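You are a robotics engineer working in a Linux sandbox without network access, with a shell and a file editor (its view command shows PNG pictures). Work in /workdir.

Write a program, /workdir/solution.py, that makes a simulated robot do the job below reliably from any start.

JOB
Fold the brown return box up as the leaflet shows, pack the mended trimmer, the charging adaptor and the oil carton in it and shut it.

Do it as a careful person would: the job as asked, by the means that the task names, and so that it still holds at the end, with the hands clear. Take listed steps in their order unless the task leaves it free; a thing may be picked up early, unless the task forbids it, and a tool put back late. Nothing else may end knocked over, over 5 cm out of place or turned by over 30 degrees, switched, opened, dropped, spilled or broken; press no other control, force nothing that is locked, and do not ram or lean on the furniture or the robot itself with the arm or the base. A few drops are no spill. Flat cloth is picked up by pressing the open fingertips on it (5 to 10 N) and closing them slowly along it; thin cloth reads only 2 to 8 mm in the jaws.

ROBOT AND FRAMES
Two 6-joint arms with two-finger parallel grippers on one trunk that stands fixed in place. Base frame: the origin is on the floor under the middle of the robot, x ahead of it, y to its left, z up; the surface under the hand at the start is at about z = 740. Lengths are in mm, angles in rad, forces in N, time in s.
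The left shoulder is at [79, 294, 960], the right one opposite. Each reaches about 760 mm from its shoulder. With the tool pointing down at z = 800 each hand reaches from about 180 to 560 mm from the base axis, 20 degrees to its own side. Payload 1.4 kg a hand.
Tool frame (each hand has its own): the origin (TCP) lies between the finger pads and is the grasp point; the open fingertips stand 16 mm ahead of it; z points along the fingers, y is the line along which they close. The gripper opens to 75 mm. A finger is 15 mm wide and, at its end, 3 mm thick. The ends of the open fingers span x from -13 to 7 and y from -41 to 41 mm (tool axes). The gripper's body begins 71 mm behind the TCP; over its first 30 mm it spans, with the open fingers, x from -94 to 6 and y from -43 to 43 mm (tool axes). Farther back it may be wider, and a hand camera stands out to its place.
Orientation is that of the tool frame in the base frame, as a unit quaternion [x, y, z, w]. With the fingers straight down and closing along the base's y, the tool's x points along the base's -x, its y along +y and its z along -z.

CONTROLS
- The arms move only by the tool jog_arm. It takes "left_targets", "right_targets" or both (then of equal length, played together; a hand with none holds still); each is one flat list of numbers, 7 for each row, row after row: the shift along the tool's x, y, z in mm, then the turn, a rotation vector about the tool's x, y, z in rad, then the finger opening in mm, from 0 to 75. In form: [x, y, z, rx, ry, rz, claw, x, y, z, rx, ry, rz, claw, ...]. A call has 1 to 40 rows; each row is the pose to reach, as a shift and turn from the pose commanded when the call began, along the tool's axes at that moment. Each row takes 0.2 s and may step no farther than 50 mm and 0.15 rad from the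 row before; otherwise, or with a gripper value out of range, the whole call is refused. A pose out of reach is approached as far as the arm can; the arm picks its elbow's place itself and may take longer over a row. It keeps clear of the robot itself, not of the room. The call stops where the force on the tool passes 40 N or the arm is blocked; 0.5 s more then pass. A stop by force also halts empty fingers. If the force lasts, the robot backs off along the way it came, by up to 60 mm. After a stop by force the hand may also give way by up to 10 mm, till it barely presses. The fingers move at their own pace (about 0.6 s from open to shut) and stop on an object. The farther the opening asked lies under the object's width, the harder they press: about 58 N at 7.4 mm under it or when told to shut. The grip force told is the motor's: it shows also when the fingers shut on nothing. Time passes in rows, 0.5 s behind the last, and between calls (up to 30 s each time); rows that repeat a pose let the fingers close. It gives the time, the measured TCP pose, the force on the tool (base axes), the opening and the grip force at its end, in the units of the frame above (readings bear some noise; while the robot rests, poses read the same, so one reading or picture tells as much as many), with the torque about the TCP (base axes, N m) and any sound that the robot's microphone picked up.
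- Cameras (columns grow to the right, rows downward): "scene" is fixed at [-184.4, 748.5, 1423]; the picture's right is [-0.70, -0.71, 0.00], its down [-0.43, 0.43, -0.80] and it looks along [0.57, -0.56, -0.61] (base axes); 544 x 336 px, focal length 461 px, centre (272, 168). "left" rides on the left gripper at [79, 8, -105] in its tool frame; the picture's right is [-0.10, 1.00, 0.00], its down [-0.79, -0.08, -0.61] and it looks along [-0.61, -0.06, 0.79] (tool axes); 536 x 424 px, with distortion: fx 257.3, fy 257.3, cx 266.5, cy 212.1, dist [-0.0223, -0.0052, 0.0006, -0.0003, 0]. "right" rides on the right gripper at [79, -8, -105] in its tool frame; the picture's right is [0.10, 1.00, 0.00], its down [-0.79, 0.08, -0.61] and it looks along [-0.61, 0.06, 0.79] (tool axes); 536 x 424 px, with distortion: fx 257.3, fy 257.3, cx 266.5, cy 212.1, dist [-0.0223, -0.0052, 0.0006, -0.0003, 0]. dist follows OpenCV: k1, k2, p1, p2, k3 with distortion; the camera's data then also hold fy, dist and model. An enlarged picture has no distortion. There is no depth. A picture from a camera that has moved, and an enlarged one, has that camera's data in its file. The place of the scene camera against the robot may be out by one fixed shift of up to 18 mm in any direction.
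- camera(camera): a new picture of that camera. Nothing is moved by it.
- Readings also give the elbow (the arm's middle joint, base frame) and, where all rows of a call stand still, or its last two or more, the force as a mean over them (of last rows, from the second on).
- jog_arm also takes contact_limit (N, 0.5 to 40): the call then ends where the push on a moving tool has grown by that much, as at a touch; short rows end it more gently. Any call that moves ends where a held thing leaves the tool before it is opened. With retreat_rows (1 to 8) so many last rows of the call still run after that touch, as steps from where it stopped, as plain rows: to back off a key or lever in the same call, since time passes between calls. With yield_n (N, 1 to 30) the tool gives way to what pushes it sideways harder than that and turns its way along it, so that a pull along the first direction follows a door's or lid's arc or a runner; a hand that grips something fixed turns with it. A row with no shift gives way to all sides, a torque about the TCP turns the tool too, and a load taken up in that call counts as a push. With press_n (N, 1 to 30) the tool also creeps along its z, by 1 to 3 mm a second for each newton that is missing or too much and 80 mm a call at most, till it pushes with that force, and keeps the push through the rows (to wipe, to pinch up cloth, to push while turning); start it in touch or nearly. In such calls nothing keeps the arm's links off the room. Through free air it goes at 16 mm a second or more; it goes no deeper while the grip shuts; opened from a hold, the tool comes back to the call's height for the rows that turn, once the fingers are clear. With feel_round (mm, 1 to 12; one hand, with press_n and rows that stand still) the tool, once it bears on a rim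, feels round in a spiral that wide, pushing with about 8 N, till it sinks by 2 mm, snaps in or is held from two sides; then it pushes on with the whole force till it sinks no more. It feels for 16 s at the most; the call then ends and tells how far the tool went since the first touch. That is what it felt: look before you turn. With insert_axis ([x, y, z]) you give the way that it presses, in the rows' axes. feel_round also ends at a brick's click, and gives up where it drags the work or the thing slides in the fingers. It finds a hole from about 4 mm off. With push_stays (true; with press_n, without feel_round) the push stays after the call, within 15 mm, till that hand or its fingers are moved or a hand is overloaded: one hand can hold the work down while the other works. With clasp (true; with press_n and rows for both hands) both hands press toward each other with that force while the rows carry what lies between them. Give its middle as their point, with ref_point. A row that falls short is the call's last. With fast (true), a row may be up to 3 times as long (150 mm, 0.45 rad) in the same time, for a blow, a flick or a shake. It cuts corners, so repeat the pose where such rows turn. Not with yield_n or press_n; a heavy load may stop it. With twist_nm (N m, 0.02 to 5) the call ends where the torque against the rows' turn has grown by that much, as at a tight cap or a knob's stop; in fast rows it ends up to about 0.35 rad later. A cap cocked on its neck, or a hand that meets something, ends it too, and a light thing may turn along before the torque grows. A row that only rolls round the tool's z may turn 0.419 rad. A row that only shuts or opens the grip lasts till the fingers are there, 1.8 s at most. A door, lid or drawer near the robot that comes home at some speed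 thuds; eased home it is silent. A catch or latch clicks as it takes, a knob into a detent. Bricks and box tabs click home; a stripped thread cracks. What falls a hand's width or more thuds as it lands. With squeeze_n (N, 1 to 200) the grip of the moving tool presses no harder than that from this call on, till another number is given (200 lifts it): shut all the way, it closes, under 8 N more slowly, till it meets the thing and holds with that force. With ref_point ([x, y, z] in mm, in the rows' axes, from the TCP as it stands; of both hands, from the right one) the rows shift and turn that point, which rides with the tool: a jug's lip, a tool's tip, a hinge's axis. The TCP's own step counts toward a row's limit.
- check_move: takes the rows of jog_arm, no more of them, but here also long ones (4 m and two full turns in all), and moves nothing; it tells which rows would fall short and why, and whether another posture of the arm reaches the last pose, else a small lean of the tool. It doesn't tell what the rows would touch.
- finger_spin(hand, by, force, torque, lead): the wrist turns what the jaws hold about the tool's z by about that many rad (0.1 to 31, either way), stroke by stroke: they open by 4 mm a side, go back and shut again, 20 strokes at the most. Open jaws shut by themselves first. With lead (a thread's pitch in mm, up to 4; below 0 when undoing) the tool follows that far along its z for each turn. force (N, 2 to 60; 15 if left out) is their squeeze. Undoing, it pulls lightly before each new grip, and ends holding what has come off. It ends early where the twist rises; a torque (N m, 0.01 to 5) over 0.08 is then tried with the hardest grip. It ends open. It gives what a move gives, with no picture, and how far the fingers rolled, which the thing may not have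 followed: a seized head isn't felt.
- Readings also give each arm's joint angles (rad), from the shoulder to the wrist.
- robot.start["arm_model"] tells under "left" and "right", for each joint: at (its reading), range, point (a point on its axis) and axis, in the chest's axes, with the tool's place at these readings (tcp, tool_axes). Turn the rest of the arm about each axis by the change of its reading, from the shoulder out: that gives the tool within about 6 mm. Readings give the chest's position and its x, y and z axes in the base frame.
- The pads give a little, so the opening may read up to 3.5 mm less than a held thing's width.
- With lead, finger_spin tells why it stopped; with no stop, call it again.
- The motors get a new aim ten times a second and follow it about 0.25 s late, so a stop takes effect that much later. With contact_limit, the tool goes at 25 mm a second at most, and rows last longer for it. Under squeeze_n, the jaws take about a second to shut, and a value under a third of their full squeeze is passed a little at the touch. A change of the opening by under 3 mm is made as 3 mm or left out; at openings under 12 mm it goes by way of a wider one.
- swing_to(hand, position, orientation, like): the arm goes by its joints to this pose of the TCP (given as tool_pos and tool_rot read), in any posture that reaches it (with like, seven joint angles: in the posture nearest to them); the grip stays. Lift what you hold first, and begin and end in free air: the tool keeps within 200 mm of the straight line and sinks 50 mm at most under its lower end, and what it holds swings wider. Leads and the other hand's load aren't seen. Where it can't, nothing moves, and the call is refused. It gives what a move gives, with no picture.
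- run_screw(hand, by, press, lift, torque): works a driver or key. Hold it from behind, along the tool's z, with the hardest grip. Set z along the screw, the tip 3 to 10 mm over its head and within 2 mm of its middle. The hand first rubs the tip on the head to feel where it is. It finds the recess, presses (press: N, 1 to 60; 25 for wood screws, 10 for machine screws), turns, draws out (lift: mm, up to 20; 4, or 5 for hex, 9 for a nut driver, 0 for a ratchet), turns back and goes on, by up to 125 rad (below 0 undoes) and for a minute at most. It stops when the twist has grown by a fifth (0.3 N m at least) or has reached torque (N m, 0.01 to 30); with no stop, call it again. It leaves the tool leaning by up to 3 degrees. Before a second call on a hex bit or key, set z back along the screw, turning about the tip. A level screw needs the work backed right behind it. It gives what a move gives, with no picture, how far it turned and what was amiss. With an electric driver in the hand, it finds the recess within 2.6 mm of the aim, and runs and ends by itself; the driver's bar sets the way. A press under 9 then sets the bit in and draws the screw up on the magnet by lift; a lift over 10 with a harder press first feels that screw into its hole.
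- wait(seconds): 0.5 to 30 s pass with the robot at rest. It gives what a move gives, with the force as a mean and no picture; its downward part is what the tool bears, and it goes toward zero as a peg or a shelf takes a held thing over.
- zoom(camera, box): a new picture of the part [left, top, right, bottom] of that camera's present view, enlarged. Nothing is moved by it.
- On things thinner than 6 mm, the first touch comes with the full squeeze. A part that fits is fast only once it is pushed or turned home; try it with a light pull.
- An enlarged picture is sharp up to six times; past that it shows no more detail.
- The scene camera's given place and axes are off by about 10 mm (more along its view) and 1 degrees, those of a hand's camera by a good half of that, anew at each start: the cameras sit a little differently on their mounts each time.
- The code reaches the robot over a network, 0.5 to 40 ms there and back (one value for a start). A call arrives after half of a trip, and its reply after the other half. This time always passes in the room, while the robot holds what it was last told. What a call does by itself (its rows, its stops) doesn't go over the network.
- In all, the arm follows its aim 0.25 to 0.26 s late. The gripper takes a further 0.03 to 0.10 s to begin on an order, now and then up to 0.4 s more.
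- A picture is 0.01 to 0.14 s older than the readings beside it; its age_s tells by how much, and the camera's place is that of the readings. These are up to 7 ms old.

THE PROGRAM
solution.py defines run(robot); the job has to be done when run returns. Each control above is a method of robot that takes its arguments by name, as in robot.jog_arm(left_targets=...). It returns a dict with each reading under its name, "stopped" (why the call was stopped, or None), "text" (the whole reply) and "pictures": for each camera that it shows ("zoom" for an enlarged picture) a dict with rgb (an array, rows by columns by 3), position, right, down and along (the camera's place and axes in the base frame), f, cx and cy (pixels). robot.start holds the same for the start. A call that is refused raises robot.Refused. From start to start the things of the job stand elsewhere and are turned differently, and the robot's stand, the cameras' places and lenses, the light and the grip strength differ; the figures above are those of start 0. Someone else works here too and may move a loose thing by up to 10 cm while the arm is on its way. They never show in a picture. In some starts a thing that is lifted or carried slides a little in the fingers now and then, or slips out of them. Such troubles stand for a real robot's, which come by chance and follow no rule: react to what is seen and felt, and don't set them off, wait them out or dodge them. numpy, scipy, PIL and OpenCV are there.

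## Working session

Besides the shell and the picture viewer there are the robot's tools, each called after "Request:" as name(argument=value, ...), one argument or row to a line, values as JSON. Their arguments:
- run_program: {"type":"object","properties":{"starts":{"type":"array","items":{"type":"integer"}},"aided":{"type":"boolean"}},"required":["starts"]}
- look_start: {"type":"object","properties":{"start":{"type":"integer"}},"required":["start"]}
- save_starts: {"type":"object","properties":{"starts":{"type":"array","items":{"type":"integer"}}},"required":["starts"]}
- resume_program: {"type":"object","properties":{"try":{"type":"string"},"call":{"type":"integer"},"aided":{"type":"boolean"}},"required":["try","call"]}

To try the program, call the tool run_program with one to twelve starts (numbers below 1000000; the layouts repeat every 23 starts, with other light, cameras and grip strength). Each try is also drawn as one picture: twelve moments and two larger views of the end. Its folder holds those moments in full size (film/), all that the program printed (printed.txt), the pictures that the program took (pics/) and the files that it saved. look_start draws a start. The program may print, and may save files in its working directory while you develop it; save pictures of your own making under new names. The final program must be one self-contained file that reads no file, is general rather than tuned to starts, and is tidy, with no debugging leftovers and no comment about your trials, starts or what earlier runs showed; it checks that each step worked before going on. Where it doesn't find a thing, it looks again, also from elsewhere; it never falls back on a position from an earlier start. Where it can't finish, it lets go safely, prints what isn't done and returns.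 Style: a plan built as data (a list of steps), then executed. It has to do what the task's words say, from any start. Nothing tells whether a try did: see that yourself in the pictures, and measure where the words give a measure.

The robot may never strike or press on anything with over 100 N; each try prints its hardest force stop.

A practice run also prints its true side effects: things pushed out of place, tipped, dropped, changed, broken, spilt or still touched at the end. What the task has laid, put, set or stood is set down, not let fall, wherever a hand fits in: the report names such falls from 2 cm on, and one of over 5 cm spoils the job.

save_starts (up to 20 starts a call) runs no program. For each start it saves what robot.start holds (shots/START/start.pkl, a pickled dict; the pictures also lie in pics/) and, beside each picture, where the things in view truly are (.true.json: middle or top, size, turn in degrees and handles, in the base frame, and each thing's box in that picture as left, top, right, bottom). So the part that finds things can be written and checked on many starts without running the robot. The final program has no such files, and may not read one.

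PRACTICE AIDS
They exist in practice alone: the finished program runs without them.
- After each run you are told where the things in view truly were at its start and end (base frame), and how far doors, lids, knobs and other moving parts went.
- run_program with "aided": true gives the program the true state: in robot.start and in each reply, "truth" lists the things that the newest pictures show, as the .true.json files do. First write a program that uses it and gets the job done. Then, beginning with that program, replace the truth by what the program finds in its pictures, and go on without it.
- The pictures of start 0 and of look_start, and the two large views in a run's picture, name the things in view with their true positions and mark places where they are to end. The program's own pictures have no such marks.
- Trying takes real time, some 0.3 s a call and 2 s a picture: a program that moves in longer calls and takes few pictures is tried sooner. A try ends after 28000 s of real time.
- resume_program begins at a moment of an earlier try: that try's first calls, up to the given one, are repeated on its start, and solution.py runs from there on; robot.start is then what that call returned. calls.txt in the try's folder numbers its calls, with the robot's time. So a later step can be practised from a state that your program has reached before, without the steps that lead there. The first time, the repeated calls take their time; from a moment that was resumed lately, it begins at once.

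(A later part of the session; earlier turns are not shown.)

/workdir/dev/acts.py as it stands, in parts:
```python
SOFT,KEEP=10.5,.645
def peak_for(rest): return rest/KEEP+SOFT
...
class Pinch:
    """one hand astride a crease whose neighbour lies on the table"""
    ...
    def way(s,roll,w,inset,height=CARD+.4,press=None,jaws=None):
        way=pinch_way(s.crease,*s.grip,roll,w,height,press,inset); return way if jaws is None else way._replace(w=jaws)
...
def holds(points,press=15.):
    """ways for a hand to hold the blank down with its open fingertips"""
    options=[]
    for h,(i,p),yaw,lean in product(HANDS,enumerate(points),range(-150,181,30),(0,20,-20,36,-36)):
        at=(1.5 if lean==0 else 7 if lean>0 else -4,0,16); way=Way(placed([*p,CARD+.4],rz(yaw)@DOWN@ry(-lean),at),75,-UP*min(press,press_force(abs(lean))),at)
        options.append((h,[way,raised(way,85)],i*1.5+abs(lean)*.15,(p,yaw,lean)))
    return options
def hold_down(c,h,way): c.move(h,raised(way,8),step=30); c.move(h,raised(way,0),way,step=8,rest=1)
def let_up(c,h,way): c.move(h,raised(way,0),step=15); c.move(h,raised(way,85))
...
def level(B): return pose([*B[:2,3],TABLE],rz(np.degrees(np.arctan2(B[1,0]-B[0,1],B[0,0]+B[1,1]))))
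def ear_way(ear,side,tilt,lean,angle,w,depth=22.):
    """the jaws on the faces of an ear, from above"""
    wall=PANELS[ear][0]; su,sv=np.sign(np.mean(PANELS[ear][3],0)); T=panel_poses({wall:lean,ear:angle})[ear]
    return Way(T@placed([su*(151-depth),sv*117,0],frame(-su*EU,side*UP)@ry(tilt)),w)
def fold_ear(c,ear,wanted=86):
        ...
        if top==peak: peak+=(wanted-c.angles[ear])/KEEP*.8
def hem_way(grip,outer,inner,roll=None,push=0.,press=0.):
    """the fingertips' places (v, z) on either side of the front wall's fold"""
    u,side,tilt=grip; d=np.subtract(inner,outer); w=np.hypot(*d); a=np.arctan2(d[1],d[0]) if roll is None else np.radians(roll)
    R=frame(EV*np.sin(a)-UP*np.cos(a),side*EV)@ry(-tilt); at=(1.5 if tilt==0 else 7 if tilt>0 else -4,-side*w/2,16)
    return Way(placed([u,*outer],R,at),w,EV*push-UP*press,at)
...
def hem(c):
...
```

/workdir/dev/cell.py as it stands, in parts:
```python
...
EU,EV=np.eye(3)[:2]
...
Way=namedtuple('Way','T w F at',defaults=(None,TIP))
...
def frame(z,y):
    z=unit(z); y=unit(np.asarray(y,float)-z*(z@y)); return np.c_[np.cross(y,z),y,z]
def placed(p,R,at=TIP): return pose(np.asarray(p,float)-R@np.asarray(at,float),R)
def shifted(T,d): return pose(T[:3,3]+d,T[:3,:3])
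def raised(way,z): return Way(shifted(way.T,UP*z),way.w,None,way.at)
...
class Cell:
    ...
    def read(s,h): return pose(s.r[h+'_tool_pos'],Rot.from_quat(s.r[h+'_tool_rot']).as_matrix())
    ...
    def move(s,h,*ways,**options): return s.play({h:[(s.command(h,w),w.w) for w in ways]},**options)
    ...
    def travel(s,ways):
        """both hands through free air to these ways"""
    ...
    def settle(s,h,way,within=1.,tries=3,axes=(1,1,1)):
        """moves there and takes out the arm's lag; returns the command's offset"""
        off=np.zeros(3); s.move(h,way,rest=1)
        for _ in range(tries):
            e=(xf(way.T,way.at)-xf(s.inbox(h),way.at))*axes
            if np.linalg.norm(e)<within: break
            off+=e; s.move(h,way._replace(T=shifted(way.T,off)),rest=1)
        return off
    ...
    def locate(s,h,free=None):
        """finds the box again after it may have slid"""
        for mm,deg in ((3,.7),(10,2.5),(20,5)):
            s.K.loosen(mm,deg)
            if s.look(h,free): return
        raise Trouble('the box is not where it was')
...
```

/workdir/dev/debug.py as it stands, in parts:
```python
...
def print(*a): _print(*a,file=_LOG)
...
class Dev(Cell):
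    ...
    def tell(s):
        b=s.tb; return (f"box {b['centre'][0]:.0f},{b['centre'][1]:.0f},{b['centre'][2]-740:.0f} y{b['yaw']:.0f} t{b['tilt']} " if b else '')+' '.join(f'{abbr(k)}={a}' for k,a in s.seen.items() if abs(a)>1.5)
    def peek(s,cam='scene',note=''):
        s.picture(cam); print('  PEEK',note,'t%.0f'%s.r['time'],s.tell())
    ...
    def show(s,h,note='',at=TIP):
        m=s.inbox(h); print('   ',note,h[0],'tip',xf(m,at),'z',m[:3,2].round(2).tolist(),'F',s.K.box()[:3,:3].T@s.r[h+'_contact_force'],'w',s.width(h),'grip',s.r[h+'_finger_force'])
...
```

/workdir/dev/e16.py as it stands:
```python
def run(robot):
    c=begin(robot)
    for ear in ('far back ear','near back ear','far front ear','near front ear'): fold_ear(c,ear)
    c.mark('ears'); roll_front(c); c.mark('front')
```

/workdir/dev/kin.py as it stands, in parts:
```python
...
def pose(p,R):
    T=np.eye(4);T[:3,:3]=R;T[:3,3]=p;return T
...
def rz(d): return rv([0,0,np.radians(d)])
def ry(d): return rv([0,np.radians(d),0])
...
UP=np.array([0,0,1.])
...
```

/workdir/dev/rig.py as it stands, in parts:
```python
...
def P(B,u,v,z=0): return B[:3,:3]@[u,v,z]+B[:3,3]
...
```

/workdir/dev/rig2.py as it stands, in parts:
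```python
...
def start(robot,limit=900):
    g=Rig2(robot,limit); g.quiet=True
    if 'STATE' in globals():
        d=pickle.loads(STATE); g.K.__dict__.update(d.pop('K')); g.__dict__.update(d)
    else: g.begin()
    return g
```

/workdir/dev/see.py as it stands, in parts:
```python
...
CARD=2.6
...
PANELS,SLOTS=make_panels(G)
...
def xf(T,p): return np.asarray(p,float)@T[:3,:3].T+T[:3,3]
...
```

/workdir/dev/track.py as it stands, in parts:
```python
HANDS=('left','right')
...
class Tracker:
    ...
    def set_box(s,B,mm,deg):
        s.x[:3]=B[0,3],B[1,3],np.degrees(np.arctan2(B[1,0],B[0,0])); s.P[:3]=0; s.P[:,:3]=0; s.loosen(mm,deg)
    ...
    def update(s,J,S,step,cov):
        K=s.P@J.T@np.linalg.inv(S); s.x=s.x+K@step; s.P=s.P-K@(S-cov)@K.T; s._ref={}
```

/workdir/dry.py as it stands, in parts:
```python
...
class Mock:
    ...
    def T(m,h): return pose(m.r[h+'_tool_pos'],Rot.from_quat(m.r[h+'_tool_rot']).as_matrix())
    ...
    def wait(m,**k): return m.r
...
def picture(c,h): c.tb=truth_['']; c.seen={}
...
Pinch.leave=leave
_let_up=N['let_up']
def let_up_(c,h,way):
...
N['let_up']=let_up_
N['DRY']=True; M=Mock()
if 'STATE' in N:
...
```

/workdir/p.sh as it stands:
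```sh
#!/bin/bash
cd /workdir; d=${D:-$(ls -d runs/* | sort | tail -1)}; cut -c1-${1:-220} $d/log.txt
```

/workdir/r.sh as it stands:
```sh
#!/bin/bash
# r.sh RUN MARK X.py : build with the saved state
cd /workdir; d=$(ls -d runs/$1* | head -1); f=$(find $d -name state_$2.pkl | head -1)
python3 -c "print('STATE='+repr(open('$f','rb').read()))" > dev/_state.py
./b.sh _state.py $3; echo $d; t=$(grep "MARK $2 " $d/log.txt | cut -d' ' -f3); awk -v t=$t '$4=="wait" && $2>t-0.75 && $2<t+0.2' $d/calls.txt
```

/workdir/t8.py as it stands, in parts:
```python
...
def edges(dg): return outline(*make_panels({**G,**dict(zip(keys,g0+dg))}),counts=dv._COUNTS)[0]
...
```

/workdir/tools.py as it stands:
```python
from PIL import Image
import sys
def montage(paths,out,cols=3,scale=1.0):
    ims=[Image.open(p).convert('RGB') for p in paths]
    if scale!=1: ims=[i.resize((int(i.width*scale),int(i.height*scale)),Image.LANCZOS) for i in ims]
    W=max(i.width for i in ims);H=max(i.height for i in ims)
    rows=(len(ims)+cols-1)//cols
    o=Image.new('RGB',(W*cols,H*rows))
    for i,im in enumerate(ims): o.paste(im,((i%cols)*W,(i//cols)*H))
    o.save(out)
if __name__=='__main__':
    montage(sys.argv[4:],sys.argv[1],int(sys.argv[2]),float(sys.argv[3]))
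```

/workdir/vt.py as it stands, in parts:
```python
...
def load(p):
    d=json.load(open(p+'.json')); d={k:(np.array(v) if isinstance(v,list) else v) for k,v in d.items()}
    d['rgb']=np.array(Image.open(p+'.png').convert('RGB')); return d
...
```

```bash
cd /workdir; cat > fmap.py <<'E'
import sys,os,pickle,numpy as np
from multiprocessing import Pool
src=''.join(open(f'/workdir/dev/{n}.py').read() for n in ('kin','see','track','cell','acts')); N={}; exec(src,N); globals().update(N)
class Got(Exception): pass
class R: start=pickle.load(open('/workdir/shots/13/start.pkl','rb'))
class C(Cell):
    def choose(s,*a,**k):
        try: o=Cell.choose(s,*a,**k)
        except Trouble: raise Got('  -- ')
        raise Got('%s%3.0f '%(o[0][0][0],s.spare-o[0][2]-o[1][2]))
SIDES={'far':79,'near':79}; EARS={e:86 for e in PANELS if e.endswith(' ear')}; FRONT={'front':90,'top':90,'inner':90,'far':89,'near':89}
ST={'far':({},lambda c:Pinch(c,'far')),'near':({'far':79},lambda c:Pinch(c,'near')),
 **{k:(SIDES,lambda c,e=e:fold_ear(c,e)) for k,e in (('fbe','far back ear'),('nbe','near back ear'),('ffe','far front ear'),('nfe','near front ear'))},
 'inner':({**SIDES,**EARS},lambda c:Pinch(c,'inner',30)),'hem':({**SIDES,**EARS},lambda c:hem(c)),
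 **{k:({**EARS,**FRONT},lambda c,e=e:Pinch(c,e)) for k,e in (('fw','far wing'),('nw','near wing'),('flap','flap'))}}
def one(p):
    out=''
    for k in KEYS:
        a,f=ST[k]; c=C(R); c.K.set_box(pose([p[0],p[1],740],rz(p[2])),1,1); c.angles=dict(a)
        try: f(c)
        except Got as g: out+=str(g)+' '
    return '%4d %4d %3d  '%p+out
KEYS=sys.argv[1].split(',') if sys.argv[1]!='all' else list(ST)
if __name__=='__main__':
    print(' '*15+''.join('%-6s'%k for k in KEYS))
    with Pool(2) as P:
        for l in P.imap(one,list(product(*[eval(a) for a in sys.argv[2:5]]))): print(l,flush=True)
E
OMP_NUM_THREADS=1 timeout 560 python3 fmap.py all "(370,410,450)" "(40,110,180,240)" "(-12,5,22)"
```

```text
               far   near  fbe   nbe   ffe   nfe   inner hem   fw    nw    flap  
 370   40 -12  l 13    --  l  7  l 22  r 15    --  r -5  r  8  l 17  l 13  l 17  
 370   40   5  l 13    --  l 25  l -6  r-11  r-10  r -3  r 10  l 17    --  l 17  
 370   40  22  l 16  l  2  l 25    --    --  r 19  r -3  r 10  l 17    --  l 15  
 370  110 -12  l 17  l-28  l 12  l 22  r -5    --  l -3  r  7  l 17  l 14  l 17  
 370  110   5  l 16    --  l 25  l  2    --  l -5  l -3  r 10  l 17    --  l 17  
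 370  110  22  l 17  l 11  l 25    --    --  r 15  l -3  r  6  l 15    --  l 15  
 370  180 -12  l 17  l-16  l 21  l 22  l-12    --  l -3  r  3  l 15  l 14  l 17  
 370  180   5  l 17  l-30  l 25  l -1    --  l -8  l -3  r  3  l 17  l-30  l 17  
 370  180  22  l 17  l 10  l 22    --    --  l-20  l -3  r  3  l 14    --  l 16  
 370  240 -12  l 17  l-10  l 22  l 22  l-12    --  l -4  r -6  l  9  l 14  l 17  
 370  240   5  l 17  l-29  l 22  l -0  l -6  l-22  l -3  r -6  l 17  l 12  l 17  
 370  240  22  l 17  l  9  l 20    --    --  l-25  l -3  r -6  l 14    --  l 17  
 410   40 -12  r -3  l  1    --  l 22  r -5  l-10  r -3  r  9    --  l 12  l 17  
 410   40   5  l -1  l -1  l 14  l -3    --  r-10  r -3  r 10  l 17  l -0  l 17  
 410   40  22  l  9  l 13  l 25    --    --  r 19  r -3  r  5  l 17    --  l 16  
 410  110 -12  l -4  l  2    --  l 22  r-25  l -8  l -3  r  7  l  1  l 13  l 17  
 410  110   5  l 14  l  4  l 18  l 19    --  l -1  l -3  r  6  l 17  l -4  l 17  
 410  110  22  l 15  l 16  l 25    --    --  r 19  r -3  r  4  l 17    --  l 16  
 410  180 -12  l 12  l  7    --  l 22    --  l -8  l -3  r -2  l  4  l  8  l 16  
 410  180   5  l 17  l  7  l 18  l 22    --  l -6  l -3  r -2  l 17  l -2  l 17  
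 410  180  22  l 16  l 17  l 20    --    --  r -3  l -3  r -2  l 17    --  l 17  
 410  240 -12  l 17  l 11    --  l 20  l-21  l -8  l -3  r-12  l -3  l  8  l 14  
 410  240   5  l 17  l  8  l  7  l 19    --  l-14  l -3  r-18  l 17  l  3  l 17  
 410  240  22  l 17  l 17  l 19  l-12    --  l-25  l -3    --  l 17    --  l 17  
 450   40 -12  r-13  r  1    --  l 22  r-23  l -6  r -3  r  9    --  l-15  l 16  
 450   40   5  l-12  l  6  l-31  l -2    --  r -1  r -3  r  7  l 17  l 14  l 17  
 450   40  22  l  0  l 12  l  8  r-23    --  r 19  r -3  r -1  l 17  l  1  l 17  
 450  110 -12    --  l  1    --  l 22    --  l -8  l -3  r  4    --  l  0  l 16  
 450  110   5  l -4  l  8  l-10  l 19    --  l -0  r -4  r  5  l 12  l 14  l 17  
 450  110  22  l  8  l 14  l 16    --    --  r 19  r -9  r -2  l 17  l -2  l 17  
 450  180 -12    --  l  8    --  l 22    --  l -8  l -3  r -6    --  l  1  l 14  
 450  180   5  l -3  l 12    --  l 19    --  l -6  l -3  r -4  l  6  l 14  l 17  
 450  180  22  l  8  l 14  l 16  l  0    --  r -9  l -9  r -8  l 17  l -5  l 17  
 450  240 -12    --  l 14    --  l 19    --  l -6  l -3    --    --  l -1  l  7  
 450  240   5  l -5  l 14    --  l 17    --  l-16  l -3    --  l -2  l  8  l 17  
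 450  240  22  l 15  l 14  l 11  l 17    --    --  l -3    --  l 17  l -5  l 17  
```

```bash
cd /workdir; python3 - <<'E'
s=open('dev/acts.py').read()
a=s.index('def ear_way('); b=s.index('def hem_way(')
s=s[:a]+'''def finger_edges(sign):
    d=np.arange(0,46,3.); return np.concatenate([np.c_[x+0*d,sign*y+0*d,-d] for x in (7,-4-.75*d) for y in (0,3+.15*d)])
def ear_way(ear,side,tilt,roll,lean,angle,height=27.):
    """the inner finger behind the ear at this angle, the outer one backing the side, whose top stands lean mm out"""
    su,sv=np.sign(np.mean(PANELS[ear][3],0)); eu,ev,a,r=su*EU,sv*EV,np.radians(angle),np.radians(roll)
    R=frame(eu*np.sin(r)-UP*np.cos(r),side*eu)@ry(tilt)
    radial,normal=ev*np.cos(a)-eu*np.sin(a),eu*np.cos(a)+ev*np.sin(a)
    back=101.5+CARD/2+np.interp(angle,(100,125),(lean+8,2)); w=30.
    for _ in range(3):
        z=height-w/2*np.sin(r)
        inner,outer=[p[p[:,2]+at<max(47,at+4)] for p,at in ((finger_edges(-side)@R.T,z),(finger_edges(side)@R.T,z+w*np.sin(r)))]
        lead=inner[(inner@(normal+ev*(angle<20))).argmin()]
        tip=eu*(101.5+lean*np.interp(angle,(0,40),(1,0)))+ev*83.2+radial*(45-lead@radial)+normal*(CARD/2-(inner@normal).min())+UP*z
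        w=float(np.clip((back-(outer@eu).min()-tip@eu)/np.cos(r),0,75))
    at=(0,-side*w/2,16); return Way(placed(tip,R,at),w,-normal*np.interp(angle,(0,90,120),(0,.9,.6)),at)
def fold_ear(c,ear,wanted=86):
    wall=PANELS[ear][0]; su,sv=np.sign(np.mean(PANELS[ear][3],0)); peak=peak_for(wanted); lean=48*np.cos(np.radians(c.angles[wall])); options=[]
    for h,side,tilt,roll in product(HANDS,(1,-1),(0,12,-12,24,-24,34,-34),(0,12,-12,22)):
        ways=[ear_way(ear,side,tilt,roll,lean,a) for a in (-14,80,145)]
        options.append((h,ways+[raised(ways[0],50)],abs(tilt)*.3+abs(roll)*.6,(side,tilt,roll,lean)))
    spots=[(u,v) for v in ((-30,-115,-165) if sv>0 else (30,115,190,-165)) for u in (0,-su*40)]
    (h,ways,_,grip),(o,(hold,above),_,_)=c.choose(options,holds(spots,13),skip=(ear,wall))
    c.travel({h:ways[-1],o:above}); hold_down(c,o,hold); c.locate(h)
    for _ in range(3):
        start=c.angles.get(ear,0.)-14; first=ear_way(ear,*grip,start)._replace(F=None)
        c.move(h,raised(first,50)); off=c.settle(h,raised(first,32),2,2); c.move(h,first._replace(T=shifted(first.T,off)),step=15)
        path=[ear_way(ear,*grip,a) for a in np.arange(peak,start,-9)[::-1]]
        for part in np.array_split(np.arange(len(path)),3):
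            c.move(h,*[path[i] for i in part],step=10,squeeze_n=20); way=path[part[-1]]; c.show(h,'want %s %.0f'%(xf(way.T,way.at),way.w),way.at); c.peek(h)
        c.r=c.robot.wait(seconds=4)
        back=[ear_way(ear,*grip,a)._replace(F=None) for a in np.arange(peak-15,wanted-25,-12)]
        c.move(h,*back,raised(back[-1],50),step=20,rest=1); c.locate(h); print('  SET',ear,c.tell())
        if c.angles[ear]>wanted-7: break
        if c.angles[ear]>55: peak=min(peak+(wanted-c.angles[ear])/KEEP*.8,168)
    let_up(c,o,hold)
'''+s[b:]
open('dev/acts.py','w').write(s)
s=open('/workdir/dry.py').read()
a=s.index('_let_up=N['); b=s.index("N['DRY']")
s=s[:a]+'''def locate(c,h,*a):
    f=sys._getframe().f_back; picture(c,h)
    if f.f_code.co_name=='fold_ear' and 'back' in f.f_locals: c.angles[f.f_locals['ear']]=86
Dev.locate=locate
'''+s[b:]
open('/workdir/dry.py','w').write(s)
E
./r.sh 033 sides e16.py; timeout 300 python3 dry.py 13 | grep -v '^    '
```

```text
runs/033_start13
272 419.0 s wait
  plan left (1, 0, 0, np.float64(8.41760285241538)) | ((0, -115), -60, 0) spare 25 0.9s
  SET far back ear box 415,76,1 y-4 t0 
  plan left (-1, 0, 0, np.float64(8.664918972026882)) | ((0, -165), -30, 0) spare 21 0.9s
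  SET near back ear box 415,76,1 y-4 t0 
  plan right (-1, -34, 0, np.float64(8.41760285241538)) | ((np.float64(-40.0), 115), 60, 0) spare 24 1.6s
  SET far front ear box 415,76,1 y-4 t0 
  plan right (1, 0, 0, np.float64(8.664918972026882)) | ((np.float64(40.0), 115), 90, 0) spare 18 1.6s
  SET near front ear box 415,76,1 y-4 t0 
MARK ears 0.0
  plan left (-20, -1, 12, 30) | None spare 5 0.4s
  SET inner -0.0 box 415,76,1 y-4 t0 
  SET inner 33.0 box 415,76,1 y-4 t0 
MARK lifted 0.0
  plan right (0, 1, 0) | ((0, 25), -60, 36) spare 13 1.1s
MARK front 0.0
dry ok 81
```

Request:
resume_program(
  try="033_start13",
  call=272,
  aided=true,
)

```text
start 13: the program crashed; ended at 445 s after 19 calls; force stops 0; side effects: return box front is still touched; return box right side is still touched; return box right back ear is still touched; picture: runs/034_start13/film.png
truly, at the start (base frame, mm): brown return box middle [415.0, 76.0, 741.0], turned -4.0 degrees; mended trimmer middle [373.0, -177.0, 752.0], turned -173.0 degrees; brown return box inside top [415.0, 77.0, 743.0], turned -4.0 degrees; charging adaptor middle [474.0, -297.0, 752.0], turned 2.0 degrees; oil carton middle [589.0, -210.0, 752.0], turned 174.0 degrees; brown return box left side middle [288.0, 85.0, 741.0], turned to 0.0 degrees (shut 90.0, open 0.0); brown return box left back ear middle [296.0, 196.0, 741.0], turned to 0.0 degrees (shut 90.0, open 0.0); brown return box left front ear middle [280.0, -28.0, 741.0], turned to -0.0 degrees (shut 90.0, open 0.0); brown return box back wall middle [423.0, 188.0, 741.0], turned to -0.0 degrees (shut 90.0, open 0.0); brown return box front wall middle [407.0, -36.0, 741.0], turned to -0.0 degrees (shut 90.0, open 0.0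); brown return box wall top middle [405.0, -65.0, 741.0], turned to -0.0 degrees (shut 90.0, open 0.0); brown return box inner wall middle [403.0, -93.0, 741.0], turned to -0.0 degrees (shut 90.0, open 0.0); brown return box right side middle [542.0, 67.0, 741.0], turned to 0.0 degrees (shut 90.0, open 0.0); brown return box left lid wing middle [314.0, 306.0, 741.0], turned to 0.0 degrees (shut 90.0, open 0.0); brown return box lid middle [430.0, 294.0, 741.0], turned to 0.0 degrees (shut 90.0, open 0.0); brown return box right back ear middle [549.0, 178.0, 741.0], turned to 0.0 degrees (shut 90.0, open 0.0)
truly, at the end (base frame, mm): brown return box middle [401.0, 118.0, 758.0], turned 1.0 degrees; mended trimmer middle [373.0, -177.0, 752.0], turned -173.0 degrees; brown return box inside top [401.0, 120.0, 760.0], turned 1.0 degrees; charging adaptor middle [474.0, -297.0, 752.0], turned 2.0 degrees; oil carton middle [589.0, -210.0, 752.0], turned 174.0 degrees; brown return box front wall middle [403.0, 7.0, 744.0], turned to 2.1 degrees (shut 90.0, open 0.0); brown return box right back ear middle [475.0, 200.0, 797.0], turned to 85.9 degrees (shut 90.0, open 0.0); brown return box wall top middle [403.0, -22.0, 741.0], turned to 5.2 degrees (shut 90.0, open 0.0); brown return box inner wall middle [404.0, -50.0, 741.0], turned to 0.5 degrees (shut 90.0, open 0.0); brown return box back wall middle [399.0, 230.0, 772.0], turned to -2.1 degrees (shut 90.0, open 0.0); brown return box left front ear middle [296.0, 2.0, 768.0], turned to -0.6 degrees (shut 90.0, open 0.0); brown return box right side middle [505.0, 117.0, 783.0], turned to 84.6 degrees (shut 90.0, open 0.0); brown return box right front ear middle [507.0, 5.0, 768.0], turned to -0.9 degrees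 (shut 90.0, open 0.0); brown return box right lid wing middle [514.0, 342.0, 781.0], turned to 0.1 degrees (shut 90.0, open 0.0); brown return box lid middle [397.0, 336.0, 781.0], turned to -1.0 degrees (shut 90.0, open 0.0); brown return box left side middle [295.0, 113.0, 783.0], turned to 79.5 degrees (shut 90.0, open 0.0)
truly, parts that move: brown return box left side turns from 90 (shut) to 0 (open) degrees: 0 at the start, 0 to 134.3 on the way, 79.5 at the end; brown return box left back ear turns from 90 (shut) to 0 (open) degrees: 0 at the start, -0.7 to 0.8 on the way, -0.7 at the end; brown return box left front ear turns from 90 (shut) to 0 (open) degrees: -0 at the start, -0.7 to 0.3 on the way, -0.6 at the end; brown return box back wall turns from 90 (shut) to 0 (open) degrees: -0 at the start, -2.1 to 0.4 on the way, -2.1 at the end; brown return box front wall turns from 90 (shut) to 0 (open) degrees: -0 at the start, -0 to 2.1 on the way, 2.1 at the end; brown return box wall top turns from 90 (shut) to 0 (open) degrees: -0 at the start, -0 to 5.2 on the way, 5.2 at the end; brown return box inner wall turns from 90 (shut) to 0 (open) degrees: -0 at the start, -0 to 0.5 on the way, 0.5 at the end; brown return box right side turns from 90 (shut) to 0 (open) degrees: 0 at the start, 0 to 135.9 on the way, 84.6 at the end
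Traceback (most recent call last):
  File "solution.py", line 726, in run
    for ear in ('far back ear','near back ear','far front ear','near front ear'): fold_ear(c,ear)
                                                                                  ~~~~~~~~^^^^^^^
  File "solution.py", line 629, in fold_ear
    c.move(h,*back,raised(back[-1],50),step=20,rest=1); c.locate(h); print('  SET',ear,c.tell())
                                                        ~~~~~~~~^^^
  File "solution.py", line 498, in locate
    raise Trouble('the box is not where it was')
<run_path>.Trouble: the box is not where it was
```

```bash
cd /workdir; ./p.sh 150
```

```text
  plan left (1, 0, 0, np.float64(8.41760285241538)) | ((0, -115), -60, 0) spare 25 0.9s
    want [ 82.8 137.9  27. ] 36 l tip [ 84.7 140.7  28.7] z [0.01, 0.0, -1.0] F [2.5 1.7 0.7] w 36.7 grip 0.0
  PEEK  t434 box 401,113,2 y-1 t0 fbe=24.0 far=94.9 near=79.6
    want [ 62.2 102.1  27. ] 57 l tip [ 53.7 109.5  34.2] z [-0.02, 0.03, -1.0] F [-4.2  3.5  1.6] w 57.2 grip 0.5
  PEEK  t435 box 401,113,1 y-1 t0 fbe=69.8 far=91.2 near=79.5
    want [73.9 65.1 27. ] 31 l tip [72.3 64.3 34. ] z [0.01, 0.0, -1.0] F [-4.5  2.5  1. ] w 41.9 grip 0.2
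  PEEK  t437 box 401,113,1 y-1 t0 fbe=130.5 far=86.1 near=79.5
  look l BAD 33 165 est [399.8 112.4  -0.8] | box 401,118,18 y1 t8 front=2.1 fbe=85.9 top=5.2 back=-2.1 far=84.6 near=79.5
  look l BAD 34 166 est [399.8 112.4  -0.8] | box 401,118,18 y1 t8 front=2.1 fbe=85.9 top=5.2 back=-2.1 far=84.6 near=79.5
  look l BAD 39 163 est [399.8 112.4  -0.8] | box 401,118,18 y1 t8 front=2.1 fbe=85.9 top=5.2 back=-2.1 far=84.6 near=79.5
```

View /workdir/runs/034_start13/film.png

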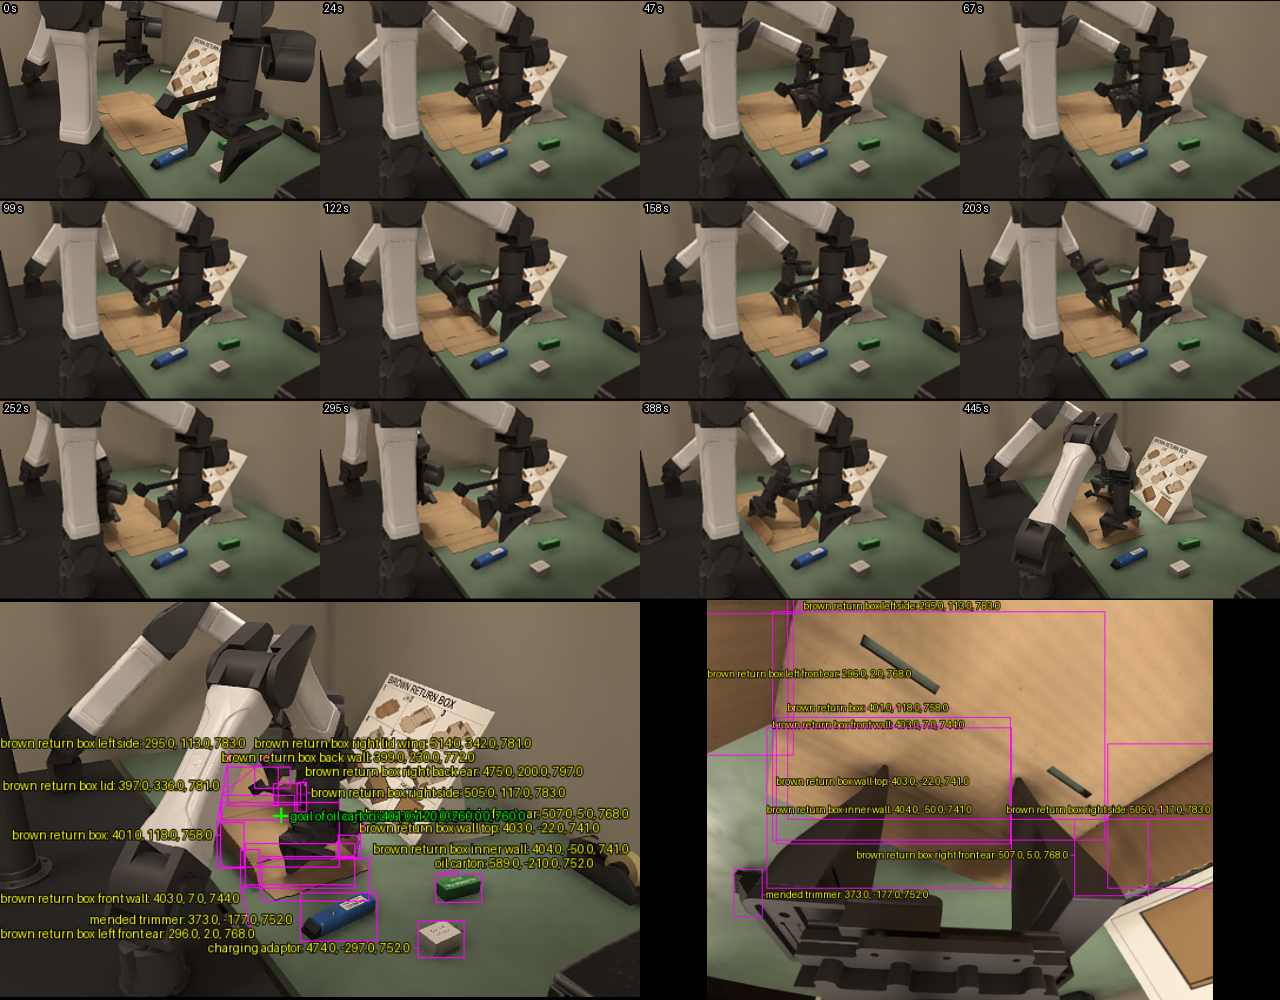

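```bash
cd /workdir; ls runs/034_start13 runs/034_start13/pics | head -30; tail -12 runs/034_start13/calls.txt | cut -c1-300
```

```text
runs/034_start13:
calls.txt
film
film.png
log.txt
pics
printed.txt
solution.py

runs/034_start13/pics:
313_left.json
313_left.png
319_left.json
319_left.png
321_left.json
321_left.png
324_left.json
324_left.png
327_left.json
327_left.png
328_left.json
328_left.png
329_left.json
329_left.png
280 431.8 s jog_arm
281 433.6 s jog_arm
282 433.6 s camera
283 435.4 s jog_arm
284 435.4 s camera
285 437.2 s jog_arm
286 437.2 s camera
287 441.8 s wait
288 444.3 s jog_arm
289 444.4 s camera
290 444.5 s camera
291 444.6 s camera
```

```bash
cd /workdir; P=runs/034_start13/pics; python3 tools.py tmp/m.png 2 1 $P/319_left.png $P/321_left.png $P/324_left.png $P/327_left.png; cat runs/034_start13/printed.txt | head
```

```text
Traceback (most recent call last):
  File "solution.py", line 726, in run
    for ear in ('far back ear','near back ear','far front ear','near front ear'): fold_ear(c,ear)
                                                                                  ~~~~~~~~^^^^^^^
  File "solution.py", line 629, in fold_ear
    c.move(h,*back,raised(back[-1],50),step=20,rest=1); c.locate(h); print('  SET',ear,c.tell())
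```

View /workdir/tmp/m.png

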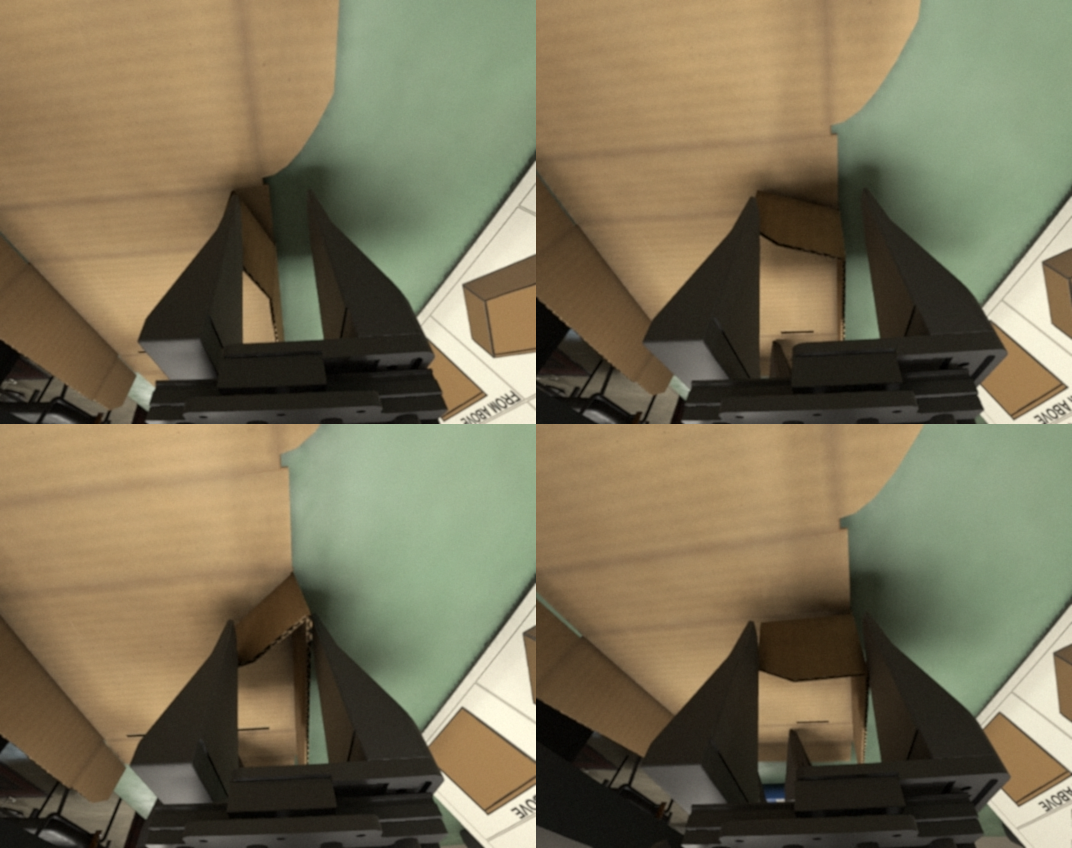

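```bash
cd /workdir; python3 - <<'E'
s=open('dev/acts.py').read()
s=s.replace("radial*(45-lead@radial)","radial*(42-lead@radial)")
s=s.replace("""        for part in np.array_split(np.arange(len(path)),3):
            c.move(h,*[path[i] for i in part],step=10,squeeze_n=20); way=path[part[-1]]; c.show(h,'want %s %.0f'%(xf(way.T,way.at),way.w),way.at); c.peek(h)
        c.r=c.robot.wait(seconds=4)
        back=[ear_way(ear,*grip,a)._replace(F=None) for a in np.arange(peak-15,wanted-25,-12)]
        c.move(h,*back,raised(back[-1],50),step=20,rest=1); c.locate(h); print('  SET',ear,c.tell())
""","""        c.move(h,*path,step=10,rest=22,squeeze_n=60); way=path[-1]; c.show(h,'want %s %.0f'%(xf(way.T,way.at),way.w),way.at); c.peek(h)
        wide=Way(shifted(way.T,su*EU*(6-(75-way.w)/2)),75); c.move(h,wide,step=5,rest=2); c.move(h,raised(wide,55),step=20,rest=1); c.locate(h); print('  SET',ear,c.tell())
""")
s=s.replace("ways+[raised(ways[0],50)],abs(tilt)*.3+abs(roll)*.6,(side,tilt,roll,lean))","ways+[raised(ways[0],50)],abs(tilt)*.3+abs(roll)*.6,(side,tilt,roll,float(lean)))")
open('dev/acts.py','w').write(s)
s=open('/workdir/dry.py').read().replace("'back' in f.f_locals","'wide' in f.f_locals"); open('/workdir/dry.py','w').write(s)
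E
./r.sh 033 sides e16.py; timeout 300 python3 dry.py 13 | grep '!!!\|dry\|Err'
```

```text
runs/033_start13
272 419.0 s wait
dry ok 78
```

Request:
resume_program(
  try="033_start13",
  call=272,
  aided=true,
)

```text
start 13: the program crashed; ended at 593 s after 104 calls; force stops 0; side effects: return box lid is still touched; return box left front ear is still touched; picture: runs/035_start13/film.png
truly, at the start (base frame, mm): brown return box middle [415.0, 76.0, 741.0], turned -4.0 degrees; mended trimmer middle [373.0, -177.0, 752.0], turned -173.0 degrees; brown return box inside top [415.0, 77.0, 743.0], turned -4.0 degrees; charging adaptor middle [474.0, -297.0, 752.0], turned 2.0 degrees; oil carton middle [589.0, -210.0, 752.0], turned 174.0 degrees; brown return box left side middle [288.0, 85.0, 741.0], turned to 0.0 degrees (shut 90.0, open 0.0); brown return box left back ear middle [296.0, 196.0, 741.0], turned to 0.0 degrees (shut 90.0, open 0.0); brown return box left front ear middle [280.0, -28.0, 741.0], turned to -0.0 degrees (shut 90.0, open 0.0); brown return box back wall middle [423.0, 188.0, 741.0], turned to -0.0 degrees (shut 90.0, open 0.0); brown return box front wall middle [407.0, -36.0, 741.0], turned to -0.0 degrees (shut 90.0, open 0.0); brown return box wall top middle [405.0, -65.0, 741.0], turned to -0.0 degrees (shut 90.0, open 0.0); brown return box inner wall middle [403.0, -93.0, 741.0], turned to -0.0 degrees (shut 90.0, open 0.0); brown return box right side middle [542.0, 67.0, 741.0], turned to 0.0 degrees (shut 90.0, open 0.0); brown return box left lid wing middle [314.0, 306.0, 741.0], turned to 0.0 degrees (shut 90.0, open 0.0); brown return box lid middle [430.0, 294.0, 741.0], turned to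 0.0 degrees (shut 90.0, open 0.0); brown return box right back ear middle [549.0, 178.0, 741.0], turned to 0.0 degrees (shut 90.0, open 0.0)
truly, at the end (base frame, mm): brown return box middle [437.0, 118.0, 758.0], turned 2.0 degrees; mended trimmer middle [373.0, -177.0, 752.0], turned -173.0 degrees; brown return box inside top [437.0, 120.0, 759.0], turned 2.0 degrees; charging adaptor middle [474.0, -297.0, 752.0], turned 2.0 degrees; oil carton middle [589.0, -210.0, 752.0], turned 174.0 degrees; brown return box lid middle [428.0, 336.0, 741.0], turned to 6.1 degrees (shut 90.0, open 0.0); brown return box left front ear middle [363.0, 12.0, 792.0], turned to 37.9 degrees (shut 90.0, open 0.0); brown return box back wall middle [432.0, 229.0, 744.0], turned to 1.3 degrees (shut 90.0, open 0.0); brown return box left back ear middle [338.0, 228.0, 768.0], turned to 2.1 degrees (shut 90.0, open 0.0); brown return box left side middle [341.0, 117.0, 783.0], turned to 103.4 degrees (shut 90.0, open 0.0); brown return box left lid wing middle [311.0, 334.0, 742.0], turned to 0.6 degrees (shut 90.0, open 0.0); brown return box right lid wing middle [544.0, 344.0, 742.0], turned to 0.3 degrees (shut 90.0, open 0.0); brown return box front wall middle [442.0, 6.0, 768.0], turned to -9.1 degrees (shut 90.0, open 0.0); brown return box right back ear middle [512.0, 212.0, 777.0], turned to 80.7 degrees (shut 90.0, open 0.0); brown return box wall top middle [443.0, -23.0, 768.0], turned to 1.2 degrees (shut 90.0, open 0.0); brown return box lid flap middle [423.0, 438.0, 742.0], turned to 0.4 degrees (shut 90.0, open 0.0)
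truly, parts that move: brown return box left side turns from 90 (shut) to 0 (open) degrees: 0 at the start, 0 to 134.7 on the way, 103.4 at the end; brown return box left back ear turns from 90 (shut) to 0 (open) degrees: 0 at the start, -0.7 to 4.7 on the way, 2.1 at the end; brown return box left front ear turns from 90 (shut) to 0 (open) degrees: -0 at the start, -0.7 to 37.9 on the way, 37.9 at the end; brown return box back wall turns from 90 (shut) to 0 (open) degrees: -0 at the start, -1.7 to 1.3 on the way, 1.3 at the end; brown return box front wall turns from 90 (shut) to 0 (open) degrees: -0 at the start, -11.3 to 0.9 on the way, -9.1 at the end; brown return box wall top turns from 90 (shut) to 0 (open) degrees: -0 at the start, -0.2 to 5.5 on the way, 1.2 at the end; brown return box inner wall turns from 90 (shut) to 0 (open) degrees: -0 at the start, -0 to 1.3 on the way, 1.3 at the end; brown return box right side turns from 90 (shut) to 0 (open) degrees: 0 at the start, 0 to 133 on the way, 79.5 at the end
Traceback (most recent call last):
  File "solution.py", line 723, in run
    for ear in ('far back ear','near back ear','far front ear','near front ear'): fold_ear(c,ear)
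                                                                                  ~~~~~~~~^^^^^^^
  File "solution.py", line 626, in fold_ear
    wide=Way(shifted(way.T,su*EU*(6-(75-way.w)/2)),75); c.move(h,wide,step=5,rest=2); c.move(h,raised(wide,55),step=20,rest=1); c.locate(h); print('  SET',ear,c.tell())
                                                                                                                                ~~~~~~~~^^^
  File "solution.py", line 498, in locate
    raise Trouble('the box is not where it was')
<run_path>.Trouble: the box is not where it was
```

```bash
cd /workdir; ./p.sh 150
```

```text
  plan left (1, 0, 0, 8.41760285241538) | ((0, -115), -60, 0) spare 25 0.9s
    want [75.7 67.6 27. ] 29 l tip [88.6 83.2 37.3] z [0.05, 0.04, -1.0] F [0.9 3.5 1.7] w 28.7 grip 0.0
  PEEK  t440 box 399,112,2 y-1 t0 fbe=5.2 far=110.5 near=79.5
  look l BAD 74 189 est [400.  112.4  -0.8] | box 394,109,2 y2 t0 fbe=3.6 far=81.0 near=79.4
  SET far back ear box 394,109,2 y2 t0 fbe=3.6 far=81.0 near=79.4
    want [75.7 67.6 27. ] 29 l tip [79.  72.3 36.9] z [0.02, 0.01, -1.0] F [-2.   1.8  2.7] w 28.8 grip 0.0
  PEEK  t457 box 393,109,1 y2 t0 fbe=141.6 far=89.0 near=79.4
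  SET far back ear box 393,109,1 y2 t0 fbe=81.2 far=81.2 near=79.4
  plan left (-1, 0, 12, 8.82966482941056) | ((0, -165), -60, 0) spare 25 1.4s
    want [-80.   69.8  24. ] 29 l tip [-94.4  80.4  28.6] z [-0.25, 0.03, -0.97] F [-1.   2.2  0.9] w 28.3 grip 0.1
  PEEK  t485 box 393,108,1 y2 t0 near=111.2 fbe=81.1
  SET near back ear box 400,109,2 y0 t0 near=79.6 fbe=81.0 far=81.0
    want [-80.   69.8  24. ] 29 l tip [-95.1  81.1  28.5] z [-0.25, 0.04, -0.97] F [-0.7  2.2  1.6] w 28.1 grip 0.1
  PEEK  t502 box 400,108,1 y0 t0 nbe=3.0 near=111.6 fbe=81.0
  look l BAD 60 174 est [395.7 109.6   1. ] | box 409,107,2 y-2 t0 near=79.6 fbe=80.9 far=80.9
  SET near back ear box 409,107,2 y-2 t0 near=79.6 fbe=80.9 far=80.9
    want [-80.   69.8  24. ] 29 l tip [-97.3  81.6  30.3] z [-0.26, 0.05, -0.96] F [-2.2  1.8  1.3] w 28.6 grip 0.1
  PEEK  t518 box 408,106,2 y-2 t0 nbe=4.7 near=109.3 fbe=80.9
  SET near back ear box 415,105,2 y-4 t0 nbe=2.3 near=79.7 fbe=80.9 far=80.8
  plan right (-1, -34, 0, 7.674297009208077) | ((np.float64(-40.0), 115), 0, 0) spare 22 1.5s
    want [ 75.7 -54.1  27. ] 29 r tip [ 80.6 -59.6  28.9] z [0.02, 0.56, -0.83] F [-1.1 -1.1  0.7] w 29.0 grip 0.2
  PEEK  t547 box 415,105,1 y-4 t0 ffe=140.5 nbe=2.4 far=79.2 fbe=80.9 near=79.6
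  SET far front ear box 415,105,1 y-4 t0 nbe=2.4 ffe=81.1 far=79.5 fbe=80.9 near=79.6
  plan right (1, 0, 0, 8.664918972026882) | ((0, 190), 0, 0) spare 25 2.0s
    want [-75.7 -67.6  27. ] 29 r tip [-92.5 -94.7  30.6] z [-0.06, -0.09, -0.99] F [-2.8 -3.9  2. ] w 28.8 grip 0.0
  PEEK  t573 box 416,107,2 y-4 t0 nfe=8.4 near=110.9 front=-2.0 nbe=2.3 fbe=80.8
  look r BAD 42 162 est [412.7 106.   -3.2] | box 429,110,2 y0 t0 nfe=6.3 near=79.8 nbe=2.3 fbe=80.8
  SET near front ear box 429,110,2 y0 t0 nfe=6.3 near=79.7 nbe=2.3 fbe=80.8
    want [-75.7 -67.6  27. ] 29 r tip [ -90.3 -120.3   37.4] z [-0.06, -0.18, -0.98] F [-1.4 -7.9  4.1] w 28.7 grip 0.1
  PEEK  t590 box 429,112,3 y-1 t1 nfe=30.5 front=-3.2 top=1.7 nbe=2.3 near=98.4 fbe=80.8
  look r BAD 22 162 est [427.2 107.2   0.2] | box 437,118,18 y2 t7 lid=6.2 nfe=37.6 nbe=2.1 near=103.7 front=-9.2 fbe=80.7
  look r BAD 43 143 est [427.2 107.2   0.2] | box 437,118,18 y2 t7 lid=6.2 nfe=37.7 nbe=2.1 near=103.6 front=-9.2 fbe=80.7
  look r BAD 43 143 est [427.2 107.2   0.2] | box 437,118,18 y2 t7 lid=6.1 nfe=37.9 nbe=2.1 near=103.4 front=-9.1 fbe=80.7
```

```bash
cd /workdir; python3 - <<'E'
s=open('dev/acts.py').read()
s=s.replace("lean,angle,height=27.):","lean,angle,height=19.):")
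s=s.replace("tip=eu*(101.5+lean*np.interp(angle,(0,40),(1,0)))+ev*83.2+radial*(42-lead@radial)","tip=eu*(101.5+np.interp(angle,(0,35,60,100),(lean,-6,-6,0)))+ev*83.2+radial*(44-lead@radial)")
s=s.replace("at=(0,-side*w/2,16); return Way(placed(tip,R,at),w,-normal*np.interp(angle,(0,90,120),(0,.9,.6)),at)",
 "at=(0,-side*w/2,16); F=np.interp(angle,(0,15,145),(0,1,3.6))*normal; F[0]*=np.interp(angle,(100,125),(1,0))\n    return Way(placed(tip,R,at),w,-F,at)")
s=s.replace("""(0,12,-12,24,-24,34,-34),(0,12,-12,22)):
        ways=[ear_way(ear,side,tilt,roll,lean,a) for a in (-14,80,145)]
        options.append((h,ways+[raised(ways[0],50)],abs(tilt)*.3+abs(roll)*.6,(side,tilt,roll,float(lean))))""","""(0,12,-12,24,-24,34,-34),(0,10,-10,20)):
        ways=[ear_way(ear,side,tilt,roll,lean,a) for a in (-14,80,145)]; edges=finger_edges(1)@ways[0].T[:3,:3].T; ahead=-sv*edges[:,1]
        slant=ahead[edges[:,2]<25].max()-ahead[::16].max()
        options.append((h,ways+[raised(ways[0],55)],slant*2+abs(tilt)*.1+abs(roll)*.5,(side,tilt,roll,float(lean))))""")
s=s.replace("c.move(h,raised(first,50)); off=c.settle(h,raised(first,32),2,2)","c.move(h,raised(first,55)); off=c.settle(h,raised(first,40),2,2)")
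s=s.replace("c.move(h,raised(wide,55),step=20,rest=1)","c.move(h,raised(wide,60),step=20,rest=1)")
s=s.replace("holds(spots,13)","holds(spots,15)")
open('dev/acts.py','w').write(s)
E
./r.sh 033 sides e16.py; timeout 300 python3 dry.py 13 | grep '!!!\|dry\|Err\|plan'
```

```text
runs/033_start13
272 419.0 s wait
  plan left (-1, 12, 0, 8.41760285241538) | ((0, -115), -60, 0) spare 25 0.9s
  plan left (1, 12, 10, 8.664918972026882) | ((0, -115), 0, 20) spare 25 0.9s
  plan right (-1, -34, 0, 8.41760285241538) | ((0, 115), 90, 0) spare 22 2.0s
  plan right (1, -34, 10, 8.664918972026882) | ((np.float64(40.0), 115), 90, 0) spare 21 1.7s
  plan left (-20, -1, 12, 30) | None spare 5 0.5s
  plan right (0, 1, 0) | ((0, 25), -60, 36) spare 13 1.2s
dry ok 82
```

Request:
resume_program(
  try="033_start13",
  call=272,
  aided=true,
)

```text
start 13: the program ran to its end; ended at 679 s after 173 calls; force stops 0; side effects: return box inner is still touched; picture: runs/036_start13/film.png
truly, at the start (base frame, mm): brown return box middle [415.0, 76.0, 741.0], turned -4.0 degrees; mended trimmer middle [373.0, -177.0, 752.0], turned -173.0 degrees; brown return box inside top [415.0, 77.0, 743.0], turned -4.0 degrees; charging adaptor middle [474.0, -297.0, 752.0], turned 2.0 degrees; oil carton middle [589.0, -210.0, 752.0], turned 174.0 degrees; brown return box left side middle [288.0, 85.0, 741.0], turned to 0.0 degrees (shut 90.0, open 0.0); brown return box left back ear middle [296.0, 196.0, 741.0], turned to 0.0 degrees (shut 90.0, open 0.0); brown return box left front ear middle [280.0, -28.0, 741.0], turned to -0.0 degrees (shut 90.0, open 0.0); brown return box back wall middle [423.0, 188.0, 741.0], turned to -0.0 degrees (shut 90.0,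 open 0.0); brown return box front wall middle [407.0, -36.0, 741.0], turned to -0.0 degrees (shut 90.0, open 0.0); brown return box wall top middle [405.0, -65.0, 741.0], turned to -0.0 degrees (shut 90.0, open 0.0); brown return box inner wall middle [403.0, -93.0, 741.0], turned to -0.0 degrees (shut 90.0, open 0.0); brown return box right side middle [542.0, 67.0, 741.0], turned to 0.0 degrees (shut 90.0, open 0.0); brown return box left lid wing middle [314.0, 306.0, 741.0], turned to 0.0 degrees (shut 90.0, open 0.0); brown return box lid middle [430.0, 294.0, 741.0], turned to 0.0 degrees (shut 90.0, open 0.0); brown return box right back ear middle [549.0, 178.0, 741.0], turned to 0.0 degrees (shut 90.0, open 0.0)
truly, at the end (base frame, mm): brown return box middle [402.0, 155.0, 741.0], turned -4.0 degrees; mended trimmer middle [373.0, -177.0, 752.0], turned -173.0 degrees; brown return box inside top [402.0, 157.0, 743.0], turned -4.0 degrees; charging adaptor middle [474.0, -297.0, 752.0], turned 2.0 degrees; oil carton middle [589.0, -210.0, 752.0], turned 174.0 degrees; brown return box inner wall middle [396.0, 70.0, 820.0], turned to 31.7 degrees (shut 90.0, open 0.0); brown return box wall top middle [395.0, 58.0, 795.0], turned to 8.1 degrees (shut 90.0, open 0.0); brown return box front wall middle [396.0, 63.0, 767.0], turned to 78.2 degrees (shut 90.0, open 0.0); brown return box left front ear middle [314.0, 75.0, 775.0], turned to 85.0 degrees (shut 90.0, open 0.0); brown return box left back ear middle [324.0, 246.0, 775.0], turned to 84.3 degrees (shut 90.0, open 0.0); brown return box right front ear middle [478.0, 65.0, 775.0], turned to 86.4 degrees (shut 90.0, open 0.0); brown return box right back ear middle [489.0, 236.0, 774.0], turned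 to 83.6 degrees (shut 90.0, open 0.0); brown return box back wall middle [409.0, 267.0, 741.0], turned to 0.0 degrees (shut 90.0, open 0.0); brown return box left side middle [292.0, 162.0, 766.0], turned to 70.7 degrees (shut 90.0, open 0.0); brown return box right side middle [511.0, 148.0, 766.0], turned to 72.2 degrees (shut 90.0, open 0.0); brown return box lid middle [416.0, 374.0, 741.0], turned to -0.0 degrees (shut 90.0, open 0.0)
truly, parts that move: brown return box left side turns from 90 (shut) to 0 (open) degrees: 0 at the start, 0 to 87.3 on the way, 70.7 at the end; brown return box left back ear turns from 90 (shut) to 0 (open) degrees: 0 at the start, -0.7 to 146.4 on the way, 84.3 at the end; brown return box left front ear turns from 90 (shut) to 0 (open) degrees: -0 at the start, -0.7 to 146.8 on the way, 85 at the end; brown return box back wall turns from 90 (shut) to 0 (open) degrees: -0 at the start, -0.2 to 0.1 on the way, 0 at the end; brown return box front wall turns from 90 (shut) to 0 (open) degrees: -0 at the start, -2.2 to 100.2 on the way, 78.2 at the end; brown return box wall top turns from 90 (shut) to 0 (open) degrees: -0 at the start, -4.3 to 18.9 on the way, 8.1 at the end; brown return box inner wall turns from 90 (shut) to 0 (open) degrees: -0 at the start, -0 to 55.6 on the way, 31.7 at the end; brown return box right side turns from 90 (shut) to 0 (open) degrees: 0 at the start, 0 to 87.4 on the way, 72.2 at the end
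```

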